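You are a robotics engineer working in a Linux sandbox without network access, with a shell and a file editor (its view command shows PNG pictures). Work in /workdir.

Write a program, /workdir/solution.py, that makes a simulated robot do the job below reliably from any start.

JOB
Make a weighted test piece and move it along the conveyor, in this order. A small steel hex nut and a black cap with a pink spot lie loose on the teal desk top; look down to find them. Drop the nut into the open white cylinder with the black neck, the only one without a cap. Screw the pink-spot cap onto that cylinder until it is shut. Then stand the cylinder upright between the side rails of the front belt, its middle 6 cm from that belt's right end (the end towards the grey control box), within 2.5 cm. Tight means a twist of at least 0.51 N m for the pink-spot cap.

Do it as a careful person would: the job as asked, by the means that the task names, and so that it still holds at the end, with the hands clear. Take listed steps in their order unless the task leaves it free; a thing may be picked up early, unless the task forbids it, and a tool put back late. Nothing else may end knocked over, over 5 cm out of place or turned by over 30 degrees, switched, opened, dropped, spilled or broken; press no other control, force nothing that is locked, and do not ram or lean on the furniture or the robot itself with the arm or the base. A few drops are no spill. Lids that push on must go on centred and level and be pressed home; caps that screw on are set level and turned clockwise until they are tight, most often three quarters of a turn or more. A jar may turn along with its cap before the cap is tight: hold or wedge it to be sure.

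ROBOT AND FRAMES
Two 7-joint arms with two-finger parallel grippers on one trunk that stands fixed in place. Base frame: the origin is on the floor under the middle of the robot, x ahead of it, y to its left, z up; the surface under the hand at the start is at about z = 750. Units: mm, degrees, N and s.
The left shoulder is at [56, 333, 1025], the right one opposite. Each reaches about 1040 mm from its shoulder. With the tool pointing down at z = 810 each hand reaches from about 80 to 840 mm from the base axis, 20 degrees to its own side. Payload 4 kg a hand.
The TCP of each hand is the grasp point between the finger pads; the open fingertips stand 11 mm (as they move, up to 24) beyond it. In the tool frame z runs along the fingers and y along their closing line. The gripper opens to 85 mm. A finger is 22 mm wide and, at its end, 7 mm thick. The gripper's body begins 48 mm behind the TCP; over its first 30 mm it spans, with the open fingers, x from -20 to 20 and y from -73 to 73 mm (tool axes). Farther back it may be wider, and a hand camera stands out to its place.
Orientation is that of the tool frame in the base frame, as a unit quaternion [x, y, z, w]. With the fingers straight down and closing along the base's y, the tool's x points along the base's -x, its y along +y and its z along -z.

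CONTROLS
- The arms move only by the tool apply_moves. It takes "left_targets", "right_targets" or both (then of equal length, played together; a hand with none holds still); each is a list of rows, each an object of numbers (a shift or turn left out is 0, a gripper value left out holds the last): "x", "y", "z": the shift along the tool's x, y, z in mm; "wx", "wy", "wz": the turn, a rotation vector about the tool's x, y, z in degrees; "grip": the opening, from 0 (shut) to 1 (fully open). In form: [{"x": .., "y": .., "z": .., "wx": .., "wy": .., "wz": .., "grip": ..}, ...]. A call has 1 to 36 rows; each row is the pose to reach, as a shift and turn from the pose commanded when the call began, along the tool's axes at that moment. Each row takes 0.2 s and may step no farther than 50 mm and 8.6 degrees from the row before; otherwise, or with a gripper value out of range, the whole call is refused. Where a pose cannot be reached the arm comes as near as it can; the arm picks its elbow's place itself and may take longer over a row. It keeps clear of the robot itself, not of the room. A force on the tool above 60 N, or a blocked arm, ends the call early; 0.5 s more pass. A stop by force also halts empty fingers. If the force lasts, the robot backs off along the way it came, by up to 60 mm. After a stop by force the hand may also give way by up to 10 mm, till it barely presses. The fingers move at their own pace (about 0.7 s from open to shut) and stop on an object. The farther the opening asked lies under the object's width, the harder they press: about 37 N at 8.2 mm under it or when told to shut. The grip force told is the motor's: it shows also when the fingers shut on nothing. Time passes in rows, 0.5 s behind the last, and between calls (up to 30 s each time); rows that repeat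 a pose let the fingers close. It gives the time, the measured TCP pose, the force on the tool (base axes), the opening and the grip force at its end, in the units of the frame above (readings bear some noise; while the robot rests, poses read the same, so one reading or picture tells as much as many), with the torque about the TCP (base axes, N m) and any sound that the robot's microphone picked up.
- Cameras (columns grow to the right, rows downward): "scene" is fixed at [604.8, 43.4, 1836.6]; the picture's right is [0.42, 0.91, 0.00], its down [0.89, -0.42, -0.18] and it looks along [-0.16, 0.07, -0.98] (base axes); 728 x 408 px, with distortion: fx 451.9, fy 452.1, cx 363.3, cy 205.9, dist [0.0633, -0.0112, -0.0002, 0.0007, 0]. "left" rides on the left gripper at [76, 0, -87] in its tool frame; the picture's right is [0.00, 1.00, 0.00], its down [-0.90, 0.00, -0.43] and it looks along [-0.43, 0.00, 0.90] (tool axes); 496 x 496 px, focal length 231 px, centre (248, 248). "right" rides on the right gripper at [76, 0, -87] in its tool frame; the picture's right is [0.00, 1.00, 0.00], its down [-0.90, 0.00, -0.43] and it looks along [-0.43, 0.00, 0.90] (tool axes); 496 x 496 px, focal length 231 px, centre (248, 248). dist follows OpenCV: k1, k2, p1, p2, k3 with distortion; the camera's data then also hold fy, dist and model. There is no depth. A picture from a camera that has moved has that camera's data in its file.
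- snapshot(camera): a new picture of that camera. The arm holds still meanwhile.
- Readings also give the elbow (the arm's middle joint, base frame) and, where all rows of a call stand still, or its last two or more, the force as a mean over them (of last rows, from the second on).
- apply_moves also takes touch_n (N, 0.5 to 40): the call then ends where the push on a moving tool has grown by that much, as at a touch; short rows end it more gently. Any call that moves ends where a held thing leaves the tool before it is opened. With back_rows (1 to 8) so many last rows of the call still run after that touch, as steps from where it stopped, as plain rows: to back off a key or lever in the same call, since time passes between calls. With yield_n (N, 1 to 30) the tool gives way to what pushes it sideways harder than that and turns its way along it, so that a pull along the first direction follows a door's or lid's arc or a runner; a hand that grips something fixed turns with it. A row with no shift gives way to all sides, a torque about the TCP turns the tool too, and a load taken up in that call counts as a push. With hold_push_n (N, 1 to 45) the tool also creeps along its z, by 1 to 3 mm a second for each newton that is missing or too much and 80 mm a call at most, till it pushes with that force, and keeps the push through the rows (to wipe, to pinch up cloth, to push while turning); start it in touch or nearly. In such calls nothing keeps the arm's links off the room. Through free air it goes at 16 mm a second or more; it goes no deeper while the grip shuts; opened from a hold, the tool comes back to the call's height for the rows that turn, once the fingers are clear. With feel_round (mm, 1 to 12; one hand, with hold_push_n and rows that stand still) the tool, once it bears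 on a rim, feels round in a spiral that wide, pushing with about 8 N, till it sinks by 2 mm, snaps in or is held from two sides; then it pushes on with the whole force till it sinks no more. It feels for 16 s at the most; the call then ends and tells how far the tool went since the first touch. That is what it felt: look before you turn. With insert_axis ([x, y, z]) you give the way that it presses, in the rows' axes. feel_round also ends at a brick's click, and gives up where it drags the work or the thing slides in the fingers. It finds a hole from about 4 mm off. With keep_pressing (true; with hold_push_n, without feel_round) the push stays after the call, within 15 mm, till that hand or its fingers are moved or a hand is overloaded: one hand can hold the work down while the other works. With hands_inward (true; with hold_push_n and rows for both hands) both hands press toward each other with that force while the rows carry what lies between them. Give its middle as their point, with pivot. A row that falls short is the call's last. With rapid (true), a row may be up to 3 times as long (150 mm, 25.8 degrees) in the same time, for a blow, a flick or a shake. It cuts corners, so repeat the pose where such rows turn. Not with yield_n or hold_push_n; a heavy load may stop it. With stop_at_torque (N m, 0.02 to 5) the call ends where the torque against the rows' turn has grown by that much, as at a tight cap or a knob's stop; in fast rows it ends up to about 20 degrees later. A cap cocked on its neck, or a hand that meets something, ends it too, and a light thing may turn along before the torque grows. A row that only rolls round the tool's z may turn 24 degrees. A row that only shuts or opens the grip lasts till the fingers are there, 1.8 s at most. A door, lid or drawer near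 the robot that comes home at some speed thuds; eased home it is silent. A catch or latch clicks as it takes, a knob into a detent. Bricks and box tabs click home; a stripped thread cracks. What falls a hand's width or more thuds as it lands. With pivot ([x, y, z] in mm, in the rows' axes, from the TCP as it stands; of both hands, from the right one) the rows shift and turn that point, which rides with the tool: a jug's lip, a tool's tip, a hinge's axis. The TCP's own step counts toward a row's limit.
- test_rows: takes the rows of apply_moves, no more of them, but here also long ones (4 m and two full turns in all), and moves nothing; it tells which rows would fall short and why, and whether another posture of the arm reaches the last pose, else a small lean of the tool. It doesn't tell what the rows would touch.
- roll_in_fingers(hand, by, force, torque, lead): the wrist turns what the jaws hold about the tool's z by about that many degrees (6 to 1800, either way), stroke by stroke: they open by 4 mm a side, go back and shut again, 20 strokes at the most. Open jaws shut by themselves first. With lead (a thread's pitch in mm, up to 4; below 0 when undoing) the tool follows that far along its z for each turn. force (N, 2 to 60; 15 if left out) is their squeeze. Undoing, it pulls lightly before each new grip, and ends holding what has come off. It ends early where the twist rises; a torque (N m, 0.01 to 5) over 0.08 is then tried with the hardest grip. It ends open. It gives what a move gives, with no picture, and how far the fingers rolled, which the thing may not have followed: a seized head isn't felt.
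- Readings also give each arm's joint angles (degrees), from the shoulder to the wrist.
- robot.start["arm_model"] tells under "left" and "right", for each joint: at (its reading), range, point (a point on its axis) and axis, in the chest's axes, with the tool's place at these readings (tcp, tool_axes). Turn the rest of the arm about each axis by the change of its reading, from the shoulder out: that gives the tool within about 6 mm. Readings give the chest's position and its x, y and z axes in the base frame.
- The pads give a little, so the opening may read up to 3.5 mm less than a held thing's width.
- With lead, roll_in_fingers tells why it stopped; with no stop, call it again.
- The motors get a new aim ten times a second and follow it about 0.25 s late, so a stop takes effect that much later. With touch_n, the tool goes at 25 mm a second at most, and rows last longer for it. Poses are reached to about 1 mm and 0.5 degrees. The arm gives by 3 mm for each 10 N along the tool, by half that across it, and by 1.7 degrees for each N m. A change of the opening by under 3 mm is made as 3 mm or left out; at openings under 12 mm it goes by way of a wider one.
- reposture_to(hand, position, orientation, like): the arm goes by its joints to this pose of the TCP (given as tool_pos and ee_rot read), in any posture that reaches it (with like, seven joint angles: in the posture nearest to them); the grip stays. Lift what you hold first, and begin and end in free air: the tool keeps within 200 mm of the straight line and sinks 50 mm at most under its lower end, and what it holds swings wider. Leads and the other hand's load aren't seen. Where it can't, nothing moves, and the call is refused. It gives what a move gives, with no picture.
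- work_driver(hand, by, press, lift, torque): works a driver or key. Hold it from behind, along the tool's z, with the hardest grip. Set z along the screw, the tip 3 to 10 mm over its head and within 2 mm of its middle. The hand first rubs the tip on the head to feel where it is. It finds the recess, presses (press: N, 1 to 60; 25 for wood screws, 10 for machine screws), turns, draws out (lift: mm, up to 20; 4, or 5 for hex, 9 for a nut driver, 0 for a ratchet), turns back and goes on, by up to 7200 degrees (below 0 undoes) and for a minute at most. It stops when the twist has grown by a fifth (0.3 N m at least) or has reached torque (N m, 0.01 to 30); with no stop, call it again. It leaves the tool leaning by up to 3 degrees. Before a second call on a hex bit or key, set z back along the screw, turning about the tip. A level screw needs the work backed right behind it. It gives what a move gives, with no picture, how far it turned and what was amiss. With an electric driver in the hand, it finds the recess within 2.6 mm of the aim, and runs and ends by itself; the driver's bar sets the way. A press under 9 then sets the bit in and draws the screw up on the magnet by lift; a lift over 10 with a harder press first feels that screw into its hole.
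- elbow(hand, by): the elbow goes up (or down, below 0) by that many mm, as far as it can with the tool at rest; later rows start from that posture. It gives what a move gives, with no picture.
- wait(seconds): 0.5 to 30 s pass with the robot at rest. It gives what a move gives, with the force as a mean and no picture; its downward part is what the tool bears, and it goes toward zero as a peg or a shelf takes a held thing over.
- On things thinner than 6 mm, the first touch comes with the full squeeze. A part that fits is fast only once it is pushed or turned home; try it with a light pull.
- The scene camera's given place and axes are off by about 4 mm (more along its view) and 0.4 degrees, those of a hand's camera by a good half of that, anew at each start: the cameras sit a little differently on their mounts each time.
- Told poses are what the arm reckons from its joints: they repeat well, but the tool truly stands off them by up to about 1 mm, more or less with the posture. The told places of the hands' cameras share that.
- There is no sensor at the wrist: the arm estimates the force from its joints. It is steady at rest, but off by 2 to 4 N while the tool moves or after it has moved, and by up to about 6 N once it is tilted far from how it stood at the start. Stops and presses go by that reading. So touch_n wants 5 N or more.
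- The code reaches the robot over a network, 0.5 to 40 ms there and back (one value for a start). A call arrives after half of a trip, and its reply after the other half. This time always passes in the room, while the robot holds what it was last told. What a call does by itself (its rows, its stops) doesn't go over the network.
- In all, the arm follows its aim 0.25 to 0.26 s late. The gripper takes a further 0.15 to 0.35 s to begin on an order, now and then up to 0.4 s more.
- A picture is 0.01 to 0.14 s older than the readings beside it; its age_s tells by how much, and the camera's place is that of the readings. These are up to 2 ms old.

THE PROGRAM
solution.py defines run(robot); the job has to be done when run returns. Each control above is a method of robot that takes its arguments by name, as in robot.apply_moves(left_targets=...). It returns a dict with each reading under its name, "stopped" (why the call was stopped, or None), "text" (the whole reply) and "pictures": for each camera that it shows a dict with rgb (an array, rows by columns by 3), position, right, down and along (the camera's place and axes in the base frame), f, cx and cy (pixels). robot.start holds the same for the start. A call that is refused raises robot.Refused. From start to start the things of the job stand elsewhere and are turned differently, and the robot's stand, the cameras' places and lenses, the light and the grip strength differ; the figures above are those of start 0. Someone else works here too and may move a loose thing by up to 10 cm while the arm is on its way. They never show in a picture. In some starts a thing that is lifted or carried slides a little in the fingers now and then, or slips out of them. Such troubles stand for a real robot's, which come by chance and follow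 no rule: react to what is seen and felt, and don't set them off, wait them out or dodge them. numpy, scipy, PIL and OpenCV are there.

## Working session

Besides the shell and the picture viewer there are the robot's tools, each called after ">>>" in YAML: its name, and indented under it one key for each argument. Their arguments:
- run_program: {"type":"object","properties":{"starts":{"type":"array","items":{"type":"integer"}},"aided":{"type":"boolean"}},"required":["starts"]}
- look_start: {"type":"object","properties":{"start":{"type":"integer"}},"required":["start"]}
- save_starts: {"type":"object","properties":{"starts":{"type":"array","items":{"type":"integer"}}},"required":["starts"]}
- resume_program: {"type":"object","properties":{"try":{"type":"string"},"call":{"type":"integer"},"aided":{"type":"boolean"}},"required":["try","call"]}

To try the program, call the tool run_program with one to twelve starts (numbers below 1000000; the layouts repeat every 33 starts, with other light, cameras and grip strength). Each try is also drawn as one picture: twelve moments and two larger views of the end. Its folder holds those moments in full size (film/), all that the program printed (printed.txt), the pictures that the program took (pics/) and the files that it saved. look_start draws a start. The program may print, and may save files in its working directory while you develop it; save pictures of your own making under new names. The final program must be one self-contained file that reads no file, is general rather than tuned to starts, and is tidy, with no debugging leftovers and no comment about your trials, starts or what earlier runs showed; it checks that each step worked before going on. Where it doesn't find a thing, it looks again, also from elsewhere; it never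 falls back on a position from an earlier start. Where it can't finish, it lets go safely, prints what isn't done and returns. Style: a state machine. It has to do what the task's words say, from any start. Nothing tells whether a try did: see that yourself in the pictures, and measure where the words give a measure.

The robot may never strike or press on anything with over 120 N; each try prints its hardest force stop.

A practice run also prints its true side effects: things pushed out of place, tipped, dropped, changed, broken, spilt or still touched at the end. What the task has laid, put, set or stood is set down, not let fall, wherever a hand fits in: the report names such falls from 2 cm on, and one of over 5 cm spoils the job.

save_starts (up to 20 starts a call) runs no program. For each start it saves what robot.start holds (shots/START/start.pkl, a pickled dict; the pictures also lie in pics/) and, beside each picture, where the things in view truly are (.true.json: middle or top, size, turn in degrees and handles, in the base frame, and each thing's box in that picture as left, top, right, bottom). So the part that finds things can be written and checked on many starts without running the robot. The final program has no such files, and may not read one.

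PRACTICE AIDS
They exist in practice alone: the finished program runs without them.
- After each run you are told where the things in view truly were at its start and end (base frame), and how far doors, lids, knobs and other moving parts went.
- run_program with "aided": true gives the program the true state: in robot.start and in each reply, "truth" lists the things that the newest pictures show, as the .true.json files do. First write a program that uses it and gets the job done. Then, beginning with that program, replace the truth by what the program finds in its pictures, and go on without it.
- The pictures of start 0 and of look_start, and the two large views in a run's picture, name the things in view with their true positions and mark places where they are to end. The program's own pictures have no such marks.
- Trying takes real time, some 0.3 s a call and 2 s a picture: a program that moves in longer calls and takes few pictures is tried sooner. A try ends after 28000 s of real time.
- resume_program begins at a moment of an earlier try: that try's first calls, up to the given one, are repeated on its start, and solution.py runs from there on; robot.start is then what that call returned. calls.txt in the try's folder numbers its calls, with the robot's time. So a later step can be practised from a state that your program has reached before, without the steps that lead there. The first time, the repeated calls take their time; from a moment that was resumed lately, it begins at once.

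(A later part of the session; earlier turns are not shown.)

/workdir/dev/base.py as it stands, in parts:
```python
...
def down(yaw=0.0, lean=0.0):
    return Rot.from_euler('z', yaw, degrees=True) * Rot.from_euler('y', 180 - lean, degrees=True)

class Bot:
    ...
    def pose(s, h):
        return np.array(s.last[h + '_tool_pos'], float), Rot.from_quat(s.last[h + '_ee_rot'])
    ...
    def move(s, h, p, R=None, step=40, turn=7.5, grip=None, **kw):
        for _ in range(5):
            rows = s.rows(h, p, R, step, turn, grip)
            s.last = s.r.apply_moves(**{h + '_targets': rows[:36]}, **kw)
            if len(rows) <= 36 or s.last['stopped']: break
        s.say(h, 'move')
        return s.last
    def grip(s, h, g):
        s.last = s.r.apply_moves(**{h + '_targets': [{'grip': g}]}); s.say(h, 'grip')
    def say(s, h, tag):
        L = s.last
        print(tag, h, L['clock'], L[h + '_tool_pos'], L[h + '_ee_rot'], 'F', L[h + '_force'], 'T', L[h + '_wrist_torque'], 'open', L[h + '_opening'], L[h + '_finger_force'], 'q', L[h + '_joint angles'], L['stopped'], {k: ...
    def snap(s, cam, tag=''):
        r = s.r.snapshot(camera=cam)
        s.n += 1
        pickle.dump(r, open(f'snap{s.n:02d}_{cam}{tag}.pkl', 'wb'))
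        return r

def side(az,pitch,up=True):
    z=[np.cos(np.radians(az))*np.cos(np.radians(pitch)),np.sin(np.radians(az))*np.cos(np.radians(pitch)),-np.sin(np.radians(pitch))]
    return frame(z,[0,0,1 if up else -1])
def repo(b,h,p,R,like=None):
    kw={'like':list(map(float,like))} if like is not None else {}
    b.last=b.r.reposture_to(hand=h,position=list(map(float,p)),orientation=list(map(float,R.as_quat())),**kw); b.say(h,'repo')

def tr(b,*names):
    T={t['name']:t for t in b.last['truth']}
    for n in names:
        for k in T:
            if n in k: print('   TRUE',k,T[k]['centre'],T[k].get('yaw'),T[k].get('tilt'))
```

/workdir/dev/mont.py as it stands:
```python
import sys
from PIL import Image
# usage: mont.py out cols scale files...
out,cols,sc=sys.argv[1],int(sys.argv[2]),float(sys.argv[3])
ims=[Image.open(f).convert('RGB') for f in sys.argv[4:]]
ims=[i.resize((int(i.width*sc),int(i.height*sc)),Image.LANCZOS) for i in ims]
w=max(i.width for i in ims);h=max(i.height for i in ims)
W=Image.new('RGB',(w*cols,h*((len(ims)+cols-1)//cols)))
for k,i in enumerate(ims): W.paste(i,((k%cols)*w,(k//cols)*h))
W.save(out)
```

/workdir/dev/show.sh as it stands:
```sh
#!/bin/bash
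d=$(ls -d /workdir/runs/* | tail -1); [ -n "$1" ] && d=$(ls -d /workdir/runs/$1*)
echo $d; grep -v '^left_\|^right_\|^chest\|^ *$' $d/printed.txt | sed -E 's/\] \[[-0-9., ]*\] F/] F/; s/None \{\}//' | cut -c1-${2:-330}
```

```bash
cd /workdir && sed -i "s/{k:v for k,v in L.items() if not k.startswith(('left_','right_','chest','left joints','right joints'))/{k:v for k,v in L.items() if not k.startswith(('left_','right_','chest','left joints','right joints','stop'))/" dev/base.py && cat dev/base.py > solution.py; cat >> solution.py <<'E'

def run(robot):
    b = Bot(robot)
    T = {t['name']: t for t in robot.start['truth']}
    cyl = np.array(T['pink-topped cylinder']['centre']); cap = np.array(T['pink-spot cap']['centre']); nut = np.array(T['nut']['centre'])
    goal = np.array(T['front belt right end']['top'])
    P=lambda p,z: np.array([p[0],p[1],z])
    def true(n): return np.array({t['name']: t for t in b.last['truth']}[n]['centre'])
    b.move('right',[450,-450,1080],down(-90))
    repo(b,'right',[680,-480,1100],side(-15,6),[-15,20,0,120,0,-50,0])
    z=772.7
    b.move('left',P(cap,850),down(90))
    b.move('left',P(cap,800),down(90),grip=56/85)
    b.move('left',P(cap,z+2),down(90))
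    b.grip('left',0);
    b.move('left',P(cap,800)); 
    b.move('left',P(cyl-[170,0,0],800),down(90)); 
    b.move('left',P(cyl-[170,0,0],950),down(205)); 
    R=side(25,6); ax=R.apply([0,0,1])
    b.move('left',P(cyl-30*ax,950),down(205)); b.snap('left'); tr(b,'cap')
    b.move('left',P(cyl+[2,1.5,0],928),down(205));
    b.move('left',P(cyl+[2,1.5,0],905),down(205),step=1.5,touch_n=8); tr(b,'cap','cyl')
    b.move('left',b.pose('left')[0]+[0,0,1.5]);
    b.move('right',P(cyl-ax*130,960),R); b.snap('right'); b.snap('scene')
    b.move('right',P(cyl,869)-ax*70,R); b.snap('right')
    b.move('right',P(cyl,869),R,step=5,touch_n=10); b.snap('right'); b.snap('left')
    b.grip('right',0); tr(b,'cap','cyl'); b.snap('right'); b.snap('left'); b.snap('scene')
    b.last=robot.apply_moves(left_targets=[{}]*5,hold_push_n=8,feel_round=5); b.say('left','feel'); tr(b,'cap','cyl')
    p=b.pose('left')[0]
    if p[2]>920: return
    for k in range(8):
        b.last=robot.apply_moves(left_targets=[{'wz':6.*i} for i in range(1,16 if k else 8)],hold_push_n=5,stop_at_torque=0.35); b.say('left','turn'); b.say('right','   other'); tr(b,'cap','cyl')
        if b.last['stopped']: break
        b.grip('left',48/85)
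        b.move('left',P(p,b.pose('left')[0][2]),down(250))
        b.grip('left',0); tr(b,'cap')
    b.snap('right'); b.snap('left'); b.snap('scene')
    print(' '*3000)
E
```

```text
(no output)
```

>>> run_program:
  starts: [0]
  aided: true

```text
start 0: the program ran to its end; ended at 81 s after 43 calls; force stops 0; side effects: cylinder is still touched; cylinder/cap is still touched; picture: runs/008_start0/film.png
truly, at the start (base frame, mm): nut middle [304.0, -63.0, 754.0], turned 73.0 degrees; pink-topped cylinder middle [650.0, 289.0, 864.0], turned -90.0 degrees; front belt right end top [648.0, -130.0, 829.0], turned -90.0 degrees; pink-spot cap middle [470.0, -70.0, 756.0], turned -90.0 degrees; front drive wheel middle [640.0, -166.0, 801.0], turned to 0.0 degrees (shut 0.0, open 360.0); sensor lead middle [634.0, -178.0, 759.0]; speed table note middle [569.0, -271.0, 751.0], its own corners [[516.0, -221.0, 750.0], [516.0, -321.0, 750.0], [621.0, -321.0, 750.0], [621.0, -221.0, 750.0]], 100% lying open; front belt selector middle [546.0, -372.0, 802.0], turned to 0.0 degrees (shut -45.0, open 45.0); power switch middle [609.0, -360.0, 796.0], turned to 11.0 degrees (shut -11.0, open 11.0); control lead middle [729.0, -187.0, 788.0]; pin note middle [661.0, -261.0, 750.0], its own corners [[637.0, -220.0, 750.0], [656.0, -308.0, 750.0], [686.0, -301.0, 750.0], [667.0, -213.0, 750.0]], 100% lying open; rear belt selector middle [546.0, -438.0, 802.0], turned to 0.0 degrees (shut -45.0, open 45.0)
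truly, at the end (base frame, mm): nut middle [304.0, -63.0, 754.0], turned 73.0 degrees; pink-topped cylinder middle [649.0, 290.0, 864.0], turned -90.0 degrees; front belt right end top [648.0, -130.0, 829.0], turned -90.0 degrees; pink-spot cap middle [649.0, 290.0, 896.0], turned 141.0 degrees; front idler wheel middle [641.0, 309.0, 801.0], turned to 0.0 degrees (shut 0.0, open 360.0); rear idler wheel middle [893.0, 318.0, 801.0], turned to 0.0 degrees (shut 0.0, open 360.0)
truly, parts that move: front drive wheel turns from 0 (shut) to 360 (open) degrees: 0 at the start, 0 to 0 on the way, 0 at the end; front belt selector turns from -45 (shut) to 45 (open) degrees: 0 at the start, 0 to 0 on the way, 0 at the end; power switch turns from -11 (shut) to 11 (open) degrees: 11 at the start, 11 to 11 on the way, 11 at the end; rear belt selector turns from -45 (shut) to 45 (open) degrees: 0 at the start, 0 to 0 on the way, 0 at the end; speed dial turns from 0 (shut) to 180 (open) degrees: 90 at the start, 90 to 90 on the way, 90 at the end; mode dial turns from 0 (shut) to 60 (open) degrees: 0 at the start, 0 to 0 on the way, 0 at the end; emergency stop button slides from 0 (shut) to 6 (open) mm: 0 at the start, 0 to 0 on the way, 0 at the end; jog button slides from 0 (shut) to 3 (open) mm: -0 at the start, -0 to -0 on the way, -0 at the end
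```

```bash
/workdir/dev/show.sh "" 420 | sed -E '/^(grip|turn|   other) /s/ q \[[-0-9., ]*\]//; s/the force on the tool changed.*//; s/pink-topped //; s/pink-spot //'
```

```text
/workdir/runs/008_start0
move right 2.9 [450.5, -450.4, 1079.8] F [0.4, 0.6, 0.0] T [-0.18, 0.18, 0.15] open 85.1 0.0 q [-20.2, 13.6, -3.5, 84.6, 0.6, 82.0, 106.4] 
repo right 10.5 [680.0, -479.7, 1100.2] F [4.7, -0.1, -3.7] T [-0.28, -0.08, 0.11] open 85.1 0.0 q [-16.7, 24.9, -5.4, 125.7, -4.1, -54.6, 4.2] 
move left 14.2 [470.3, -69.5, 850.8] F [-1.4, 0.3, -0.1] T [-0.05, -0.13, -0.19] open 85.1 0.0 q [36.0, 46.9, -15.7, 74.2, 13.3, 60.6, 36.6] 
move left 15.6 [469.3, -69.8, 799.8] F [-0.8, 0.5, -1.5] T [-0.03, -0.12, -0.02] open 56.2 0.0 q [36.4, 50.8, -14.9, 76.8, 14.4, 54.2, 35.6] 
move left 17.0 [470.3, -70.3, 773.7] F [-0.6, 0.8, -2.7] T [-0.01, 0.07, 0.0] open 56.2 0.1 q [36.3, 53.1, -14.6, 77.6, 14.6, 51.0, 35.2] 
grip left 18.8 [470.3, -70.3, 773.7] F [-0.6, 0.9, -2.6] T [-0.03, 0.08, 0.0] open 37.2 36.4 
move left 19.5 [470.3, -70.3, 800.6] F [-1.6, 0.7, -2.1] T [-0.15, -0.07, -0.09] open 37.2 36.4 q [36.0, 50.8, -15.2, 76.8, 14.1, 54.0, 35.6] 
move left 21.8 [480.2, 289.5, 801.6] F [-0.8, 0.3, -1.7] T [-0.04, -0.06, -0.1] open 37.2 36.4 q [-7.2, 37.0, -18.2, 109.1, 18.4, 37.0, 67.4] 
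move left 25.5 [479.6, 288.2, 949.7] F [-1.3, 1.5, -1.0] T [-0.19, 0.0, -0.01] open 37.2 36.7 q [12.1, 20.8, 8.8, 99.7, -3.5, 59.6, -26.6] 
move left 27.0 [622.9, 276.5, 949.6] F [-1.5, 0.0, -2.9] T [0.11, -0.23, 0.03] open 37.2 36.5 q [10.8, 39.0, 10.6, 68.4, -6.9, 73.2, -25.5] 
   TRUE cap [623.0, 276.0, 932.0] 25.0 0
move left 27.8 [651.9, 290.5, 927.6] F [-1.0, 1.8, -1.6] T [-0.14, 0.01, 0.14] open 37.2 36.4 q [8.7, 44.0, 10.5, 63.0, -7.4, 73.6, -24.0] 
move left 30.2 [652.6, 290.5, 922.7] F [0.2, 0.9, 0.1] T [0.05, 0.06, 0.01] open 37.2 36.3 q [8.7, 44.3, 10.4, 63.3, -7.5, 73.0, -23.9] stopped in row 9 (left hand): 
   TRUE cap [652.0, 290.0, 905.0] 25.0 0
   TRUE cylinder [650.0, 289.0, 864.0] -90.0 0
move left 30.9 [651.8, 290.7, 924.3] F [-0.3, -0.7, -0.6] T [0.23, -0.04, 0.03] open 37.2 36.1 q [8.7, 44.1, 10.4, 63.4, -7.5, 73.1, -23.9] 
move right 36.0 [533.4, 233.8, 959.8] F [3.9, -0.6, -4.6] T [0.36, -0.39, 0.68] open 85.1 0.0 q [50.1, 57.1, -24.7, 100.0, -39.8, -77.2, 32.2] 
move right 37.9 [586.0, 260.8, 876.6] F [3.2, -1.9, -3.5] T [0.18, -0.21, 0.77] open 85.1 0.0 q [48.7, 69.4, -21.7, 87.3, -33.0, -73.7, 30.0] 
move right 41.4 [649.9, 288.1, 867.5] F [3.7, -1.1, -3.2] T [0.17, -0.08, 0.6] open 85.1 0.1 q [47.3, 73.8, -19.5, 73.3, -31.8, -63.5, 33.7] 
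grip right 43.6 [649.7, 288.4, 868.4] F [3.4, -0.9, -3.8] T [0.15, -0.28, 0.48] open 39.1 36.1 
   TRUE cap [652.0, 290.0, 906.0] 25.0 0
   TRUE cylinder [650.0, 289.0, 864.0] -90.0 0
feel left 49.8 [648.9, 290.1, 915.8] F [-0.1, 0.6, -0.3] T [-0.06, -0.31, -0.01] open 37.2 36.1 q [8.8, 43.9, 10.3, 65.5, -7.5, 70.9, -24.1] stopped in row 5 (left hand): it sank and bears again, or is held from two sides; the commanded pose is now the measured one {'the left tool went since the first touch': [-3.0, -0.7, -6.8]}
   TRUE cap [649.0, 290.0, 898.0] 25.0 0
   TRUE cylinder [649.0, 290.0, 864.0] -90.0 0
turn left 51.7 [649.0, 289.8, 915.3] F [-1.8, 2.6, 5.5] T [-0.27, 0.14, 0.08] open 37.2 36.6 
   other right 51.7 [649.0, 289.5, 868.4] F [3.3, -1.3, -4.3] T [0.14, -0.32, 0.5] open 38.8 36.5 
   TRUE cap [649.0, 290.0, 898.0] -17.0 0
   TRUE cylinder [649.0, 290.0, 864.0] -90.0 0
grip left 53.2 [648.7, 290.0, 915.3] F [-1.5, 1.3, -0.2] T [-0.11, -0.07, 0.05] open 47.9 0.0 
move left 56.1 [649.3, 290.7, 911.5] F [-0.5, 1.3, -1.7] T [0.02, 0.0, -0.11] open 47.9 0.1 q [13.5, 44.8, 20.4, 66.1, -15.2, 71.3, -63.8] 
grip left 57.7 [649.4, 290.6, 911.6] F [-2.0, 1.2, -1.4] T [0.05, -0.08, -0.11] open 37.2 36.9 
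   TRUE cap [649.0, 290.0, 898.0] -17.0 0
turn left 62.8 [649.7, 289.9, 910.7] F [-1.4, 0.4, 5.7] T [-0.02, 0.14, -0.07] open 37.2 36.9 
   other right 62.8 [649.0, 289.7, 868.4] F [6.2, -2.1, -3.8] T [0.1, -0.2, 0.72] open 38.8 35.6 
   TRUE cap [649.0, 290.0, 897.0] -107.0 1
   TRUE cylinder [649.0, 290.0, 864.0] -90.0 0
grip left 64.5 [649.6, 290.1, 910.9] F [-0.9, 1.6, -0.5] T [-0.2, -0.11, -0.09] open 47.9 0.1 
move left 67.4 [649.1, 290.8, 906.2] F [-0.9, 0.9, -1.4] T [-0.07, -0.07, 0.17] open 47.9 0.1 q [13.1, 45.1, 19.7, 66.4, -15.0, 70.7, -63.7] 
grip left 69.0 [649.0, 290.8, 906.2] F [-0.9, 1.0, -1.2] T [-0.07, -0.05, 0.17] open 36.9 36.6 
   TRUE cap [649.0, 290.0, 897.0] -107.0 0
turn left 72.5 [649.0, 290.0, 905.2] F [-1.8, -0.7, 3.2] T [0.12, -0.04, 0.04] open 36.9 36.6 
   other right 72.5 [648.7, 289.7, 868.4] F [4.0, -1.1, -3.8] T [0.02, -0.37, 0.53] open 38.8 36.0 
   TRUE cap [649.0, 290.0, 896.0] 163.0 1
   TRUE cylinder [649.0, 290.0, 864.0] -90.0 0
grip left 74.0 [648.9, 290.1, 905.2] F [-0.6, -0.2, -2.5] T [0.05, -0.03, 0.03] open 48.6 0.0 
move left 77.2 [649.4, 290.7, 902.3] F [0.3, 2.3, 1.7] T [-0.08, -0.11, -0.24] open 48.6 0.2 q [12.8, 45.4, 19.2, 66.4, -14.8, 70.5, -63.7] 
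grip left 78.8 [649.2, 290.7, 903.7] F [-0.1, 2.1, 5.4] T [-0.08, 0.12, -0.26] open 37.2 37.1 
   TRUE cap [649.0, 290.0, 896.0] 163.0 0
turn left 80.6 [648.9, 290.9, 903.6] F [-2.0, 2.4, 0.2] T [-0.15, -0.13, 0.03] open 37.2 36.8 stopped in row 5 (left hand): the torque grew by the amount asked; the commanded pose is now the measured one {}
   other right 80.6 [648.2, 289.9, 868.3] F [2.9, -2.0, -4.7] T [0.22, -0.28, 0.81] open 38.8 36.5 stopped in row 5 (left hand): the torque grew by the amount asked; the commanded pose is now the measured one {}
   TRUE cap [649.0, 290.0, 896.0] 141.0 0
   TRUE cylinder [649.0, 290.0, 864.0] -90.0 0
```

```bash
cd /workdir && grep -n ' 49.8 ' runs/008_start0/calls.txt; cat dev/base.py > solution.py; cat >> solution.py <<'E'

def run(robot):
    b = Bot(robot)
    for by in (60,120,400,100):
        b.last=robot.roll_in_fingers(hand='left',by=by,force=15,torque=0.7,lead=3); b.say('left','roll'); b.say('right','   other'); tr(b,'cap','cyl')
    b.snap('right'); b.snap('left'); b.snap('scene')
    b.grip('left',0)
    for k in range(8):
        b.last=robot.apply_moves(left_targets=[{'wz':0.5},{'wz':1.0},{'wz':1.0},{'wz':1.0}]); b.say('left','turn'); b.say('right','   other'); tr(b,'cap','cyl')
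    print(' '*3000)
E
```

```text
27:27 49.8 s apply_moves
```

>>> resume_program:
  try: "runs/008_start0"
  call: 27
  aided: true

```text
start 0: the program ran to its end; ended at 114 s after 16 calls; force stops 0; side effects: cylinder is still touched; cylinder/cap is still touched; picture: runs/009_start0/film.png
truly, at the start (base frame, mm): nut middle [304.0, -63.0, 754.0], turned 73.0 degrees; pink-topped cylinder middle [650.0, 289.0, 864.0], turned -90.0 degrees; front belt right end top [648.0, -130.0, 829.0], turned -90.0 degrees; pink-spot cap middle [470.0, -70.0, 756.0], turned -90.0 degrees; front drive wheel middle [640.0, -166.0, 801.0], turned to 0.0 degrees (shut 0.0, open 360.0); sensor lead middle [634.0, -178.0, 759.0]; speed table note middle [569.0, -271.0, 751.0], its own corners [[516.0, -221.0, 750.0], [516.0, -321.0, 750.0], [621.0, -321.0, 750.0], [621.0, -221.0, 750.0]], 100% lying open; front belt selector middle [546.0, -372.0, 802.0], turned to 0.0 degrees (shut -45.0, open 45.0); power switch middle [609.0, -360.0, 796.0], turned to 11.0 degrees (shut -11.0, open 11.0); control lead middle [729.0, -187.0, 788.0]; pin note middle [661.0, -261.0, 750.0], its own corners [[637.0, -220.0, 750.0], [656.0, -308.0, 750.0], [686.0, -301.0, 750.0], [667.0, -213.0, 750.0]], 100% lying open; rear belt selector middle [546.0, -438.0, 802.0], turned to 0.0 degrees (shut -45.0, open 45.0)
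truly, at the end (base frame, mm): nut middle [304.0, -63.0, 754.0], turned 73.0 degrees; pink-topped cylinder middle [648.0, 289.0, 865.0], turned -133.0 degrees; front belt right end top [648.0, -130.0, 829.0], turned -90.0 degrees; pink-spot cap middle [648.0, 289.0, 897.0], turned 77.0 degrees; front idler wheel middle [641.0, 309.0, 801.0], turned to 0.0 degrees (shut 0.0, open 360.0); rear idler wheel middle [893.0, 318.0, 801.0], turned to 0.0 degrees (shut 0.0, open 360.0)
truly, parts that move: front drive wheel turns from 0 (shut) to 360 (open) degrees: 0 at the start, 0 to 0 on the way, 0 at the end; front belt selector turns from -45 (shut) to 45 (open) degrees: 0 at the start, 0 to 0 on the way, 0 at the end; power switch turns from -11 (shut) to 11 (open) degrees: 11 at the start, 11 to 11 on the way, 11 at the end; rear belt selector turns from -45 (shut) to 45 (open) degrees: 0 at the start, 0 to 0 on the way, 0 at the end; speed dial turns from 0 (shut) to 180 (open) degrees: 90 at the start, 90 to 90 on the way, 90 at the end; mode dial turns from 0 (shut) to 60 (open) degrees: 0 at the start, 0 to 0 on the way, 0 at the end; emergency stop button slides from 0 (shut) to 6 (open) mm: 0 at the start, 0 to 0 on the way, 0 at the end; jog button slides from 0 (shut) to 3 (open) mm: -0 at the start, -0 to -0 on the way, -0 at the end
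```

```bash
/workdir/dev/show.sh "" 420 | sed -E '/^(   other) /s/ q \[[-0-9., ]*\].*//; s/ q \[.*, ([-0-9.]*)\]/ q7 \1/; s/the force on the tool changed.*//; s/pink-topped //; s/pink-spot //'; cd /workdir/runs/009_start0/pics; python3 /workdir/dev/mont.py /workdir/pics/a.png 3 0.9 $(ls *.png | tail -3)
```

```text
/workdir/runs/009_start0
roll left 55.8 [649.1, 290.2, 915.3] F [-0.9, 2.1, -2.7] T [-0.47, -0.03, -0.04] open 54.7 0.0 q7 29.2 None {'fingers rolled': 60.0, 'strokes': 1}
   other right 55.8 [648.5, 289.9, 868.4] F [3.1, -0.9, -3.1] T [0.16, -0.28, 0.57] open 38.8 36.4
   TRUE cap [649.0, 290.0, 898.0] -35.0 0
   TRUE cylinder [649.0, 290.0, 864.0] -90.0 0
roll left 64.4 [648.3, 290.4, 914.7] F [-1.3, 0.9, -1.2] T [-0.16, -0.18, -0.01] open 54.7 0.0 q7 135.5 None {'fingers rolled': 120.0, 'strokes': 2}
   other right 64.4 [648.5, 289.9, 868.3] F [3.9, -0.8, -3.5] T [0.17, -0.3, 0.65] open 38.8 36.1
   TRUE cap [649.0, 290.0, 897.0] -155.0 0
   TRUE cylinder [649.0, 290.0, 864.0] -90.0 0
roll left 90.0 [648.7, 290.6, 916.0] F [0.0, 0.0, -0.8] T [0.12, 0.01, -0.08] open 55.1 0.2 q7 17.5 the twist at the wrist rose to the torque asked for {'fingers rolled': 94.0, 'strokes': 3}
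   other right 90.0 [648.5, 289.9, 868.2] F [4.5, -0.1, -3.5] T [0.38, -0.26, 0.56] open 38.4 33.3
   TRUE cap [650.0, 290.0, 897.0] 97.0 0
   TRUE cylinder [650.0, 290.0, 865.0] -113.0 0
roll left 102.6 [648.1, 290.4, 916.7] F [-0.7, 1.8, -1.7] T [-0.2, -0.06, -0.06] open 55.1 0.1 q7 25.6 the twist at the wrist rose to the torque asked for {'fingers rolled': 8.0, 'strokes': 2}
   other right 102.6 [648.5, 289.9, 868.1] F [2.7, -0.2, -4.2] T [0.35, -0.27, 0.3] open 39.1 36.0
   TRUE cap [648.0, 290.0, 897.0] 84.0 0
   TRUE cylinder [648.0, 289.0, 865.0] -126.0 0
grip left 103.8 [647.9, 289.9, 916.7] F [-1.4, 2.1, 0.0] T [-0.34, -0.09, -0.06] open 37.2 36.6 q7 25.7 
turn left 105.0 [648.2, 290.2, 916.8] F [-3.3, 0.6, 0.1] T [-0.3, -0.29, 0.08] open 37.2 36.6 q7 26.2 
   other right 105.0 [648.7, 290.0, 868.0] F [4.7, 0.0, -4.1] T [0.24, -0.2, 0.43] open 39.1 36.0
   TRUE cap [648.0, 290.0, 897.0] 84.0 0
   TRUE cylinder [648.0, 290.0, 865.0] -126.0 0
turn left 106.3 [648.2, 289.9, 916.7] F [-2.7, 0.2, -0.5] T [-0.21, -0.26, 0.34] open 37.2 36.7 q7 26.8 
   other right 106.3 [648.6, 289.7, 868.0] F [5.0, -1.2, -4.7] T [0.34, -0.28, 0.38] open 39.1 35.2
   TRUE cap [648.0, 290.0, 897.0] 83.0 0
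   TRUE cylinder [648.0, 289.0, 865.0] -126.0 0
turn left 107.7 [648.2, 290.0, 916.6] F [-2.5, 0.1, -1.9] T [-0.25, -0.22, 0.45] open 37.2 36.7 q7 27.5 
   other right 107.7 [648.6, 289.8, 867.9] F [4.6, -0.5, -5.2] T [0.38, -0.41, 0.23] open 39.1 36.2
   TRUE cap [648.0, 290.0, 897.0] 82.0 0
   TRUE cylinder [648.0, 289.0, 865.0] -127.0 0
turn left 109.0 [648.1, 290.0, 916.7] F [-2.7, -0.4, -1.9] T [-0.2, -0.23, 0.34] open 37.2 36.7 q7 28.5 
   other right 109.0 [648.6, 289.8, 868.0] F [4.5, -0.6, -5.2] T [0.39, -0.42, 0.24] open 39.1 35.7
   TRUE cap [648.0, 290.0, 897.0] 81.0 1
   TRUE cylinder [648.0, 289.0, 865.0] -128.0 1
turn left 110.2 [648.0, 289.8, 916.7] F [-0.4, 0.3, -1.2] T [-0.22, -0.04, 0.32] open 37.2 36.8 q7 29.5 
   other right 110.2 [648.7, 289.7, 868.0] F [4.0, -1.0, -5.5] T [0.42, -0.47, 0.28] open 38.8 35.5
   TRUE cap [648.0, 289.0, 897.0] 80.0 0
   TRUE cylinder [648.0, 289.0, 865.0] -129.0 0
turn left 111.5 [648.2, 290.2, 916.7] F [-0.8, 0.6, -0.8] T [-0.42, -0.07, 0.24] open 37.2 37.0 q7 30.3 
   other right 111.5 [648.6, 290.0, 868.0] F [4.1, -0.2, -5.5] T [0.4, -0.49, 0.29] open 38.8 36.3
   TRUE cap [648.0, 290.0, 897.0] 79.0 1
   TRUE cylinder [648.0, 290.0, 865.0] -130.0 1
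turn left 112.8 [648.3, 290.0, 916.8] F [-2.5, -0.8, -2.0] T [-0.2, -0.28, 0.32] open 37.2 36.9 q7 31.4 
   other right 112.8 [648.7, 289.9, 868.1] F [3.2, 0.2, -5.6] T [0.39, -0.47, 0.25] open 38.8 35.4
   TRUE cap [648.0, 290.0, 897.0] 78.0 0
   TRUE cylinder [648.0, 290.0, 865.0] -131.0 0
turn left 114.2 [648.1, 289.8, 916.8] F [-2.6, 0.5, -1.1] T [-0.23, -0.38, 0.24] open 37.2 37.1 q7 32.4 
   other right 114.2 [648.7, 289.7, 868.0] F [3.1, -0.5, -5.7] T [0.39, -0.49, 0.26] open 38.8 35.2
   TRUE cap [648.0, 289.0, 897.0] 77.0 1
   TRUE cylinder [648.0, 289.0, 865.0] -133.0 1
```

View /workdir/pics/a.png

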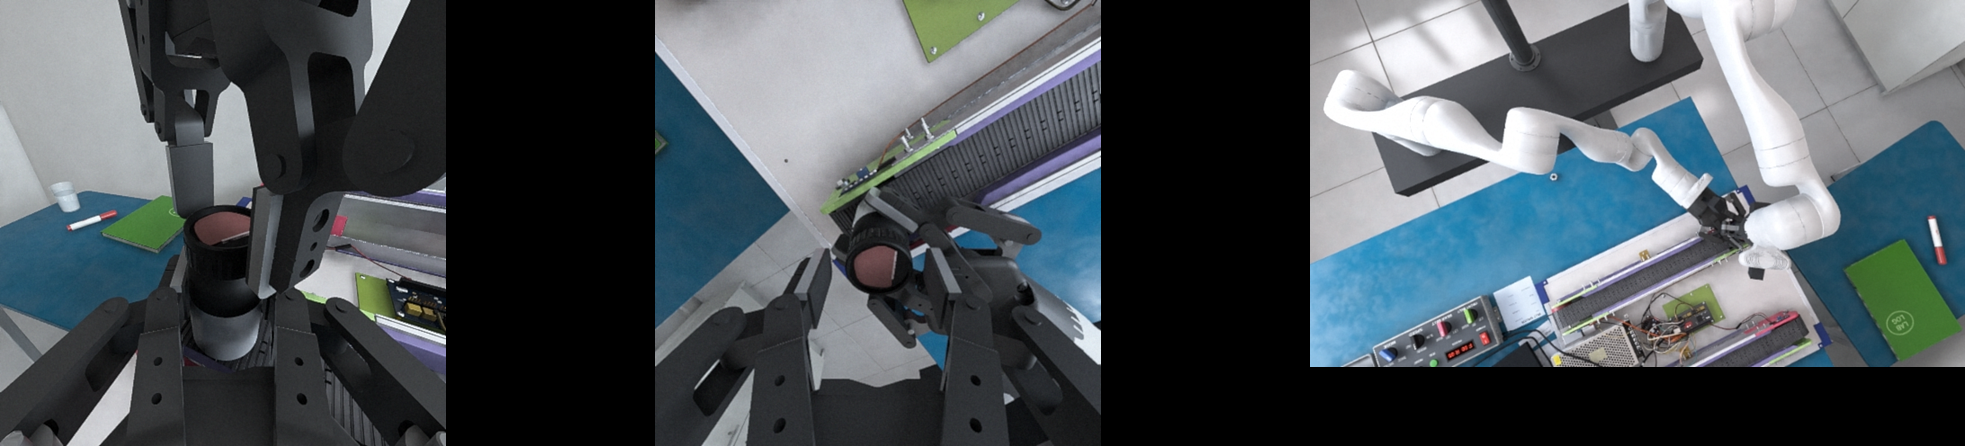

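```bash
cd /workdir && tail -18 runs/009_start0/calls.txt | head -5; cat dev/base.py > solution.py; cat >> solution.py <<'E'

def run(robot):
    b = Bot(robot)
    b.last=robot.wait(seconds=.5)
    b.say=lambda *a:None
    def rep(tag):
        T={t['name']:t for t in b.last['truth']}; c=T['pink-spot cap']; y=T['pink-topped cylinder']; L=b.last
        print(tag,'t',L['clock'],'z',L['left_tool_pos'][2],'q7',L['left_joint angles'][6],'LTz',L['left_wrist_torque'][2],'RTz',L['right_wrist_torque'][2],'LFz',L['left_force'][2],'RFz',L['right_force'][2],'turned',(115-(c['yaw']-y['yaw']))%360,'cyl',y['yaw'],y['centre'],y['tilt'],'cap',c['yaw'],c['centre'][2],(L['stopped'] or '')[:50],L.get('sound'),[k for k in L if 'sound' in k or 'hear' in k])
    p=b.pose('left')[0]
    def regrip(z):
        b.grip('left',48/85); b.move('left',[p[0],p[1],z],down(245)); b.move('left',[p[0],p[1],z],down(245)); b.grip('left',0); rep('regrip')
    def turn(deg,step,**kw):
        n=int(round(deg/step))
        b.last=robot.apply_moves(left_targets=[{'wz':step*i,'z':3*step*i/360} for i in range(1,n+1)],**kw); rep(f'turn {deg} {step} {kw}')
    turn(40,8,stop_at_torque=.25)
    regrip(915); turn(80,8,stop_at_torque=.25)
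    regrip(914.5); turn(80,8,stop_at_torque=.25)
    regrip(914); turn(40,4,stop_at_torque=.25)
    for t in (.2,.3,.4,.5):
        turn(20,1,stop_at_torque=t)
    for t in (.6,.7,.8,.9,1.1):
        regrip(914); turn(20,1,stop_at_torque=t)
    for t in (.7,.9,1.1):
        regrip(914); turn(30,5,stop_at_torque=t)
    print(' '*3000)
E
```

```text
26 43.6 s snapshot
27 49.8 s apply_moves
28 55.8 s roll_in_fingers
29 64.4 s roll_in_fingers
30 90.0 s roll_in_fingers
```

>>> resume_program:
  try: "runs/008_start0"
  call: 27
  aided: true

```text
start 0: the program ran to its end; ended at 153 s after 61 calls; force stops 0; side effects: cylinder is still touched; cylinder/cap is still touched; picture: runs/010_start0/film.png
truly, at the start (base frame, mm): nut middle [304.0, -63.0, 754.0], turned 73.0 degrees; pink-topped cylinder middle [650.0, 289.0, 864.0], turned -90.0 degrees; front belt right end top [648.0, -130.0, 829.0], turned -90.0 degrees; pink-spot cap middle [470.0, -70.0, 756.0], turned -90.0 degrees; front drive wheel middle [640.0, -166.0, 801.0], turned to 0.0 degrees (shut 0.0, open 360.0); sensor lead middle [634.0, -178.0, 759.0]; speed table note middle [569.0, -271.0, 751.0], its own corners [[516.0, -221.0, 750.0], [516.0, -321.0, 750.0], [621.0, -321.0, 750.0], [621.0, -221.0, 750.0]], 100% lying open; front belt selector middle [546.0, -372.0, 802.0], turned to 0.0 degrees (shut -45.0, open 45.0); power switch middle [609.0, -360.0, 796.0], turned to 11.0 degrees (shut -11.0, open 11.0); control lead middle [729.0, -187.0, 788.0]; pin note middle [661.0, -261.0, 750.0], its own corners [[637.0, -220.0, 750.0], [656.0, -308.0, 750.0], [686.0, -301.0, 750.0], [667.0, -213.0, 750.0]], 100% lying open; rear belt selector middle [546.0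, -438.0, 802.0], turned to 0.0 degrees (shut -45.0, open 45.0)
truly, at the end (base frame, mm): nut middle [304.0, -63.0, 754.0], turned 73.0 degrees; pink-topped cylinder middle [646.0, 287.0, 864.0], turned 159.0 degrees; front belt right end top [648.0, -130.0, 829.0], turned -90.0 degrees; pink-spot cap middle [646.0, 287.0, 896.0], turned 9.0 degrees; front idler wheel middle [641.0, 309.0, 801.0], turned to 0.0 degrees (shut 0.0, open 360.0); rear idler wheel middle [893.0, 318.0, 801.0], turned to 0.0 degrees (shut 0.0, open 360.0)
truly, parts that move: front drive wheel turns from 0 (shut) to 360 (open) degrees: 0 at the start, 0 to 0 on the way, 0 at the end; front belt selector turns from -45 (shut) to 45 (open) degrees: 0 at the start, 0 to 0 on the way, 0 at the end; power switch turns from -11 (shut) to 11 (open) degrees: 11 at the start, 11 to 11 on the way, 11 at the end; rear belt selector turns from -45 (shut) to 45 (open) degrees: 0 at the start, 0 to 0 on the way, 0 at the end; front idler wheel turns from 0 (shut) to 360 (open) degrees: 0 at the start, 0 to 0 on the way, 0 at the end; rear idler wheel turns from 0 (shut) to 360 (open) degrees: 0 at the start, 0 to 0 on the way, 0 at the end
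```

```bash
/workdir/dev/show.sh "" 420 | sed 's/stop_at_torque/s/; s/(left hand)//'
```

```text
/workdir/runs/010_start0
turn 40 8 {'s': 0.25} t 52.7 z 915.4 q7 11.3 LTz -0.01 RTz 0.6 LFz -2.4 RFz -3.6 turned 40.0 cyl -90.0 [649.0, 290.0, 864.0] 0 cap -15.0 898.0  None []
regrip t 58.9 z 915.1 q7 -59.5 LTz 0.0 RTz 0.62 LFz -1.9 RFz -3.9 turned 40.0 cyl -90.0 [649.0, 290.0, 864.0] 0 cap -15.0 898.0  None []
turn 80 8 {'s': 0.25} t 61.4 z 914.7 q7 11.4 LTz 0.02 RTz 0.57 LFz -1.5 RFz -2.3 turned 120.0 cyl -90.0 [649.0, 290.0, 864.0] 0 cap -95.0 897.0  None []
regrip t 67.0 z 914.5 q7 -59.4 LTz -0.1 RTz 0.63 LFz -1.1 RFz -3.0 turned 120.0 cyl -90.0 [649.0, 290.0, 864.0] 0 cap -95.0 897.0  None []
turn 80 8 {'s': 0.25} t 70.7 z 913.9 q7 11.0 LTz -0.02 RTz 0.53 LFz -1.6 RFz -4.7 turned 200.0 cyl -90.0 [649.0, 291.0, 864.0] 0 cap -175.0 897.0  None []
regrip t 76.8 z 914.2 q7 -59.8 LTz 0.1 RTz 0.61 LFz -0.2 RFz -4.5 turned 200.0 cyl -90.0 [649.0, 290.0, 864.0] 0 cap -175.0 897.0  None []
turn 40 4 {'s': 0.25} t 79.3 z 913.8 q7 -24.3 LTz 0.07 RTz 0.66 LFz -1.5 RFz -5.0 turned 240.0 cyl -90.0 [649.0, 290.0, 864.0] 0 cap 145.0 896.0  None []
turn 20 1 {'s': 0.2} t 81.1 z 913.8 q7 -20.4 LTz 0.05 RTz 0.61 LFz -2.3 RFz -3.7 turned 244.0 cyl -90.0 [649.0, 290.0, 864.0] 0 cap 141.0 896.0 stopped in row 6 : the torque grew by t None []
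turn 20 1 {'s': 0.3} t 86.0 z 913.7 q7 -12.2 LTz 0.06 RTz 0.19 LFz -1.9 RFz -3.2 turned 253.0 cyl -91.0 [649.0, 290.0, 864.0] 0 cap 131.0 896.0 stopped in row 11 : the torque grew by  None []
turn 20 1 {'s': 0.4} t 87.5 z 913.5 q7 -10.2 LTz 0.1 RTz 0.41 LFz -2.3 RFz -3.7 turned 254.0 cyl -92.0 [649.0, 289.0, 864.0] 0 cap 129.0 896.0 stopped in row 4 : the torque grew by t None []
turn 20 1 {'s': 0.5} t 91.3 z 913.4 q7 -4.9 LTz 0.13 RTz 0.49 LFz -1.2 RFz -3.5 turned 258.0 cyl -94.0 [649.0, 289.0, 864.0] 0 cap 123.0 896.0 stopped in row 9 : the torque grew by t None []
regrip t 97.0 z 913.9 q7 -60.0 LTz 0.01 RTz 0.65 LFz -0.2 RFz -3.7 turned 258.0 cyl -94.0 [650.0, 289.0, 864.0] 0 cap 123.0 896.0  None []
turn 20 1 {'s': 0.6} t 98.4 z 913.9 q7 -58.2 LTz 0.1 RTz 0.47 LFz 0.2 RFz -3.7 turned 258.0 cyl -96.0 [650.0, 289.0, 864.0] 0 cap 121.0 896.0 stopped in row 4 : the torque grew by t None []
regrip t 102.2 z 914.6 q7 -60.3 LTz -0.16 RTz 0.36 LFz -1.1 RFz -3.5 turned 257.0 cyl -96.0 [649.0, 289.0, 864.0] 0 cap 122.0 896.0  None []
turn 20 1 {'s': 0.7} t 103.7 z 914.7 q7 -58.5 LTz -0.06 RTz 0.23 LFz -0.8 RFz -4.6 turned 258.0 cyl -97.0 [649.0, 289.0, 864.0] 0 cap 120.0 896.0 stopped in row 4 : the torque grew by t None []
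regrip t 107.3 z 914.1 q7 -59.8 LTz -0.03 RTz 0.43 LFz -1.9 RFz -4.4 turned 258.0 cyl -97.0 [649.0, 289.0, 864.0] 0 cap 120.0 896.0  None []
turn 20 1 {'s': 0.8} t 114.2 z 914.5 q7 -43.2 LTz 0.63 RTz -0.13 LFz -0.8 RFz -4.4 turned 258.0 cyl -115.0 [648.0, 289.0, 865.0] 0 cap 102.0 897.0  None []
regrip t 118.7 z 914.9 q7 -60.3 LTz 0.03 RTz 0.63 LFz -1.8 RFz -4.5 turned 258.0 cyl -114.0 [648.0, 288.0, 865.0] 0 cap 103.0 897.0  None []
turn 20 1 {'s': 0.9} t 124.2 z 914.6 q7 -49.3 LTz 0.16 RTz 0.37 LFz -2.4 RFz -4.3 turned 264.0 cyl -120.0 [648.0, 288.0, 865.0] 1 cap 91.0 897.0 stopped in row 16 : the torque grew by  None []
regrip t 128.2 z 913.9 q7 -60.1 LTz -0.22 RTz 0.48 LFz -0.1 RFz -3.5 turned 264.0 cyl -120.0 [648.0, 288.0, 865.0] 1 cap 91.0 897.0  None []
turn 20 1 {'s': 1.1} t 133.9 z 914.1 q7 -42.8 LTz 0.41 RTz 0.12 LFz -1.5 RFz -3.6 turned 264.0 cyl -139.0 [647.0, 288.0, 865.0] 1 cap 72.0 897.0  None []
regrip t 137.9 z 914.7 q7 -60.2 LTz -0.03 RTz 0.63 LFz -1.3 RFz -4.2 turned 265.0 cyl -138.0 [647.0, 287.0, 865.0] 1 cap 72.0 897.0  None []
turn 30 5 {'s': 0.7} t 139.4 z 914.2 q7 -49.7 LTz -0.11 RTz 0.44 LFz -2.0 RFz -3.5 turned 264.0 cyl -150.0 [647.0, 287.0, 865.0] 1 cap 61.0 896.0 stopped in row 4 : the torque grew by t None []
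regrip t 143.7 z 914.3 q7 -60.7 LTz -0.05 RTz 0.46 LFz 0.2 RFz -5.4 turned 264.0 cyl -150.0 [647.0, 287.0, 864.0] 1 cap 61.0 896.0  None []
turn 30 5 {'s': 0.9} t 146.2 z 914.6 q7 -34.2 LTz 0.03 RTz 0.38 LFz -0.2 RFz -4.8 turned 264.0 cyl -176.0 [645.0, 287.0, 865.0] 1 cap 35.0 896.0  None []
regrip t 151.3 z 914.3 q7 -60.4 LTz -0.04 RTz 0.37 LFz -0.8 RFz -3.6 turned 264.0 cyl -176.0 [647.0, 286.0, 864.0] 2 cap 35.0 896.0  None []
turn 30 5 {'s': 1.1} t 153.4 z 914.3 q7 -34.2 LTz 0.36 RTz 0.22 LFz -2.1 RFz -1.7 turned 265.0 cyl 159.0 [646.0, 287.0, 864.0] 1 cap 9.0 896.0  None []
```

```bash
cd /workdir && grep -n ' 76.8 ' runs/010_start0/calls.txt; python3 - <<'E'
s=open('solution.py').read()
i=s.index("    turn(40,8,stop_at_torque=.25)")
s=s[:i]+'''    b.last=robot.apply_moves(left_targets=[{}]*5,hold_push_n=15); rep('push')
    turn(90,3,stop_at_torque=0.95,hold_push_n=15)
    for k in range(2):
        b.grip('left',48/85); rep('open'); b.move('left',b.pose('left')[0]+[0,0,10]); rep('up10')
        regrip(914); turn(30,3,stop_at_torque=1.2+.3*k,hold_push_n=20+8*k)
    print(b.last['text'])
    print(' '*3000)
'''
open('solution.py','w').write(s)
E
```

```text
43:43 76.8 s apply_moves
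```

>>> resume_program:
  try: "runs/010_start0"
  call: 43
  aided: true

```text
start 0: the program ran to its end; ended at 109 s after 17 calls; force stops 0; side effects: cylinder is still touched; cylinder/cap is still touched; picture: runs/011_start0/film.png
truly, at the start (base frame, mm): nut middle [304.0, -63.0, 754.0], turned 73.0 degrees; pink-topped cylinder middle [650.0, 289.0, 864.0], turned -90.0 degrees; front belt right end top [648.0, -130.0, 829.0], turned -90.0 degrees; pink-spot cap middle [470.0, -70.0, 756.0], turned -90.0 degrees; front drive wheel middle [640.0, -166.0, 801.0], turned to 0.0 degrees (shut 0.0, open 360.0); sensor lead middle [634.0, -178.0, 759.0]; speed table note middle [569.0, -271.0, 751.0], its own corners [[516.0, -221.0, 750.0], [516.0, -321.0, 750.0], [621.0, -321.0, 750.0], [621.0, -221.0, 750.0]], 100% lying open; front belt selector middle [546.0, -372.0, 802.0], turned to 0.0 degrees (shut -45.0, open 45.0); power switch middle [609.0, -360.0, 796.0], turned to 11.0 degrees (shut -11.0, open 11.0); control lead middle [729.0, -187.0, 788.0]; pin note middle [661.0, -261.0, 750.0], its own corners [[637.0, -220.0, 750.0], [656.0, -308.0, 750.0], [686.0, -301.0, 750.0], [667.0, -213.0, 750.0]], 100% lying open; rear belt selector middle [546.0, -438.0, 802.0], turned to 0.0 degrees (shut -45.0, open 45.0)
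truly, at the end (base frame, mm): nut middle [304.0, -63.0, 754.0], turned 73.0 degrees; pink-topped cylinder middle [652.0, 291.0, 864.0], turned -114.0 degrees; front belt right end top [648.0, -130.0, 829.0], turned -90.0 degrees; pink-spot cap middle [653.0, 291.0, 896.0], turned 90.0 degrees; front idler wheel middle [641.0, 309.0, 801.0], turned to 0.0 degrees (shut 0.0, open 360.0); rear idler wheel middle [893.0, 318.0, 801.0], turned to 0.0 degrees (shut 0.0, open 360.0)
truly, parts that move: front drive wheel turns from 0 (shut) to 360 (open) degrees: 0 at the start, 0 to 0 on the way, 0 at the end; front belt selector turns from -45 (shut) to 45 (open) degrees: 0 at the start, 0 to 0 on the way, 0 at the end; power switch turns from -11 (shut) to 11 (open) degrees: 11 at the start, 11 to 11 on the way, 11 at the end; rear belt selector turns from -45 (shut) to 45 (open) degrees: 0 at the start, 0 to 0 on the way, 0 at the end; front idler wheel turns from 0 (shut) to 360 (open) degrees: 0 at the start, 0 to 0 on the way, 0 at the end; rear idler wheel turns from 0 (shut) to 360 (open) degrees: 0 at the start, 0 to 0 on the way, 0 at the end
```

```bash
/workdir/dev/show.sh "" 420 | sed 's/stop_at_torque/s/; s/(left hand)//'
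```

```text
/workdir/runs/011_start0
push t 79.3 z 913.8 q7 -59.8 LTz 0.09 RTz 0.59 LFz 15.6 RFz -4.8 turned 200.0 cyl -90.0 [650.0, 290.0, 864.0] 0 cap -175.0 896.0  None []
turn 90 3 {'s': 0.95, 'hold_push_n': 15} t 87.4 z 912.7 q7 18.7 LTz 0.58 RTz -0.35 LFz 12.4 RFz -4.0 turned 261.0 cyl -112.0 [653.0, 291.0, 864.0] 0 cap 102.0 896.0  None []
open t 89.0 z 912.5 q7 18.5 LTz -0.09 RTz 0.51 LFz -2.0 RFz -3.2 turned 262.0 cyl -110.0 [653.0, 292.0, 865.0] 0 cap 103.0 897.0  None []
up10 t 89.7 z 910.6 q7 19.5 LTz -0.06 RTz 0.52 LFz -1.6 RFz -3.2 turned 262.0 cyl -110.0 [653.0, 292.0, 864.0] 0 cap 103.0 896.0  None []
regrip t 95.3 z 914.6 q7 -60.5 LTz 0.11 RTz 0.69 LFz -1.3 RFz -4.7 turned 261.0 cyl -110.0 [651.0, 293.0, 864.0] 0 cap 104.0 896.0  None []
turn 30 3 {'s': 1.2, 'hold_push_n': 20} t 99.0 z 911.9 q7 -35.1 LTz 0.9 RTz -0.35 LFz 18.7 RFz -4.2 turned 268.0 cyl -114.0 [652.0, 292.0, 864.0] 0 cap 93.0 896.0  None []
open t 100.9 z 912.2 q7 -35.9 LTz 0.02 RTz 0.71 LFz -1.6 RFz -3.8 turned 268.0 cyl -112.0 [653.0, 292.0, 865.0] 0 cap 95.0 897.0  None []
up10 t 101.6 z 908.0 q7 -34.1 LTz 0.11 RTz 0.71 LFz -1.4 RFz -3.8 turned 268.0 cyl -112.0 [653.0, 292.0, 864.0] 0 cap 95.0 896.0  None []
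regrip t 106.0 z 913.9 q7 -60.6 LTz -0.18 RTz 0.45 LFz -0.6 RFz -4.3 turned 268.0 cyl -112.0 [651.0, 292.0, 864.0] 0 cap 95.0 896.0  None []
turn 30 3 {'s': 1.5, 'hold_push_n': 28} t 109.2 z 908.1 q7 -35.0 LTz 0.67 RTz -0.07 LFz 26.0 RFz -4.2 turned 271.0 cyl -114.0 [652.0, 291.0, 864.0] 0 cap 90.0 896.0  None []
clock: 109.2
left joints allow a turn about the tool's z of: [240.0, -160.0]
```

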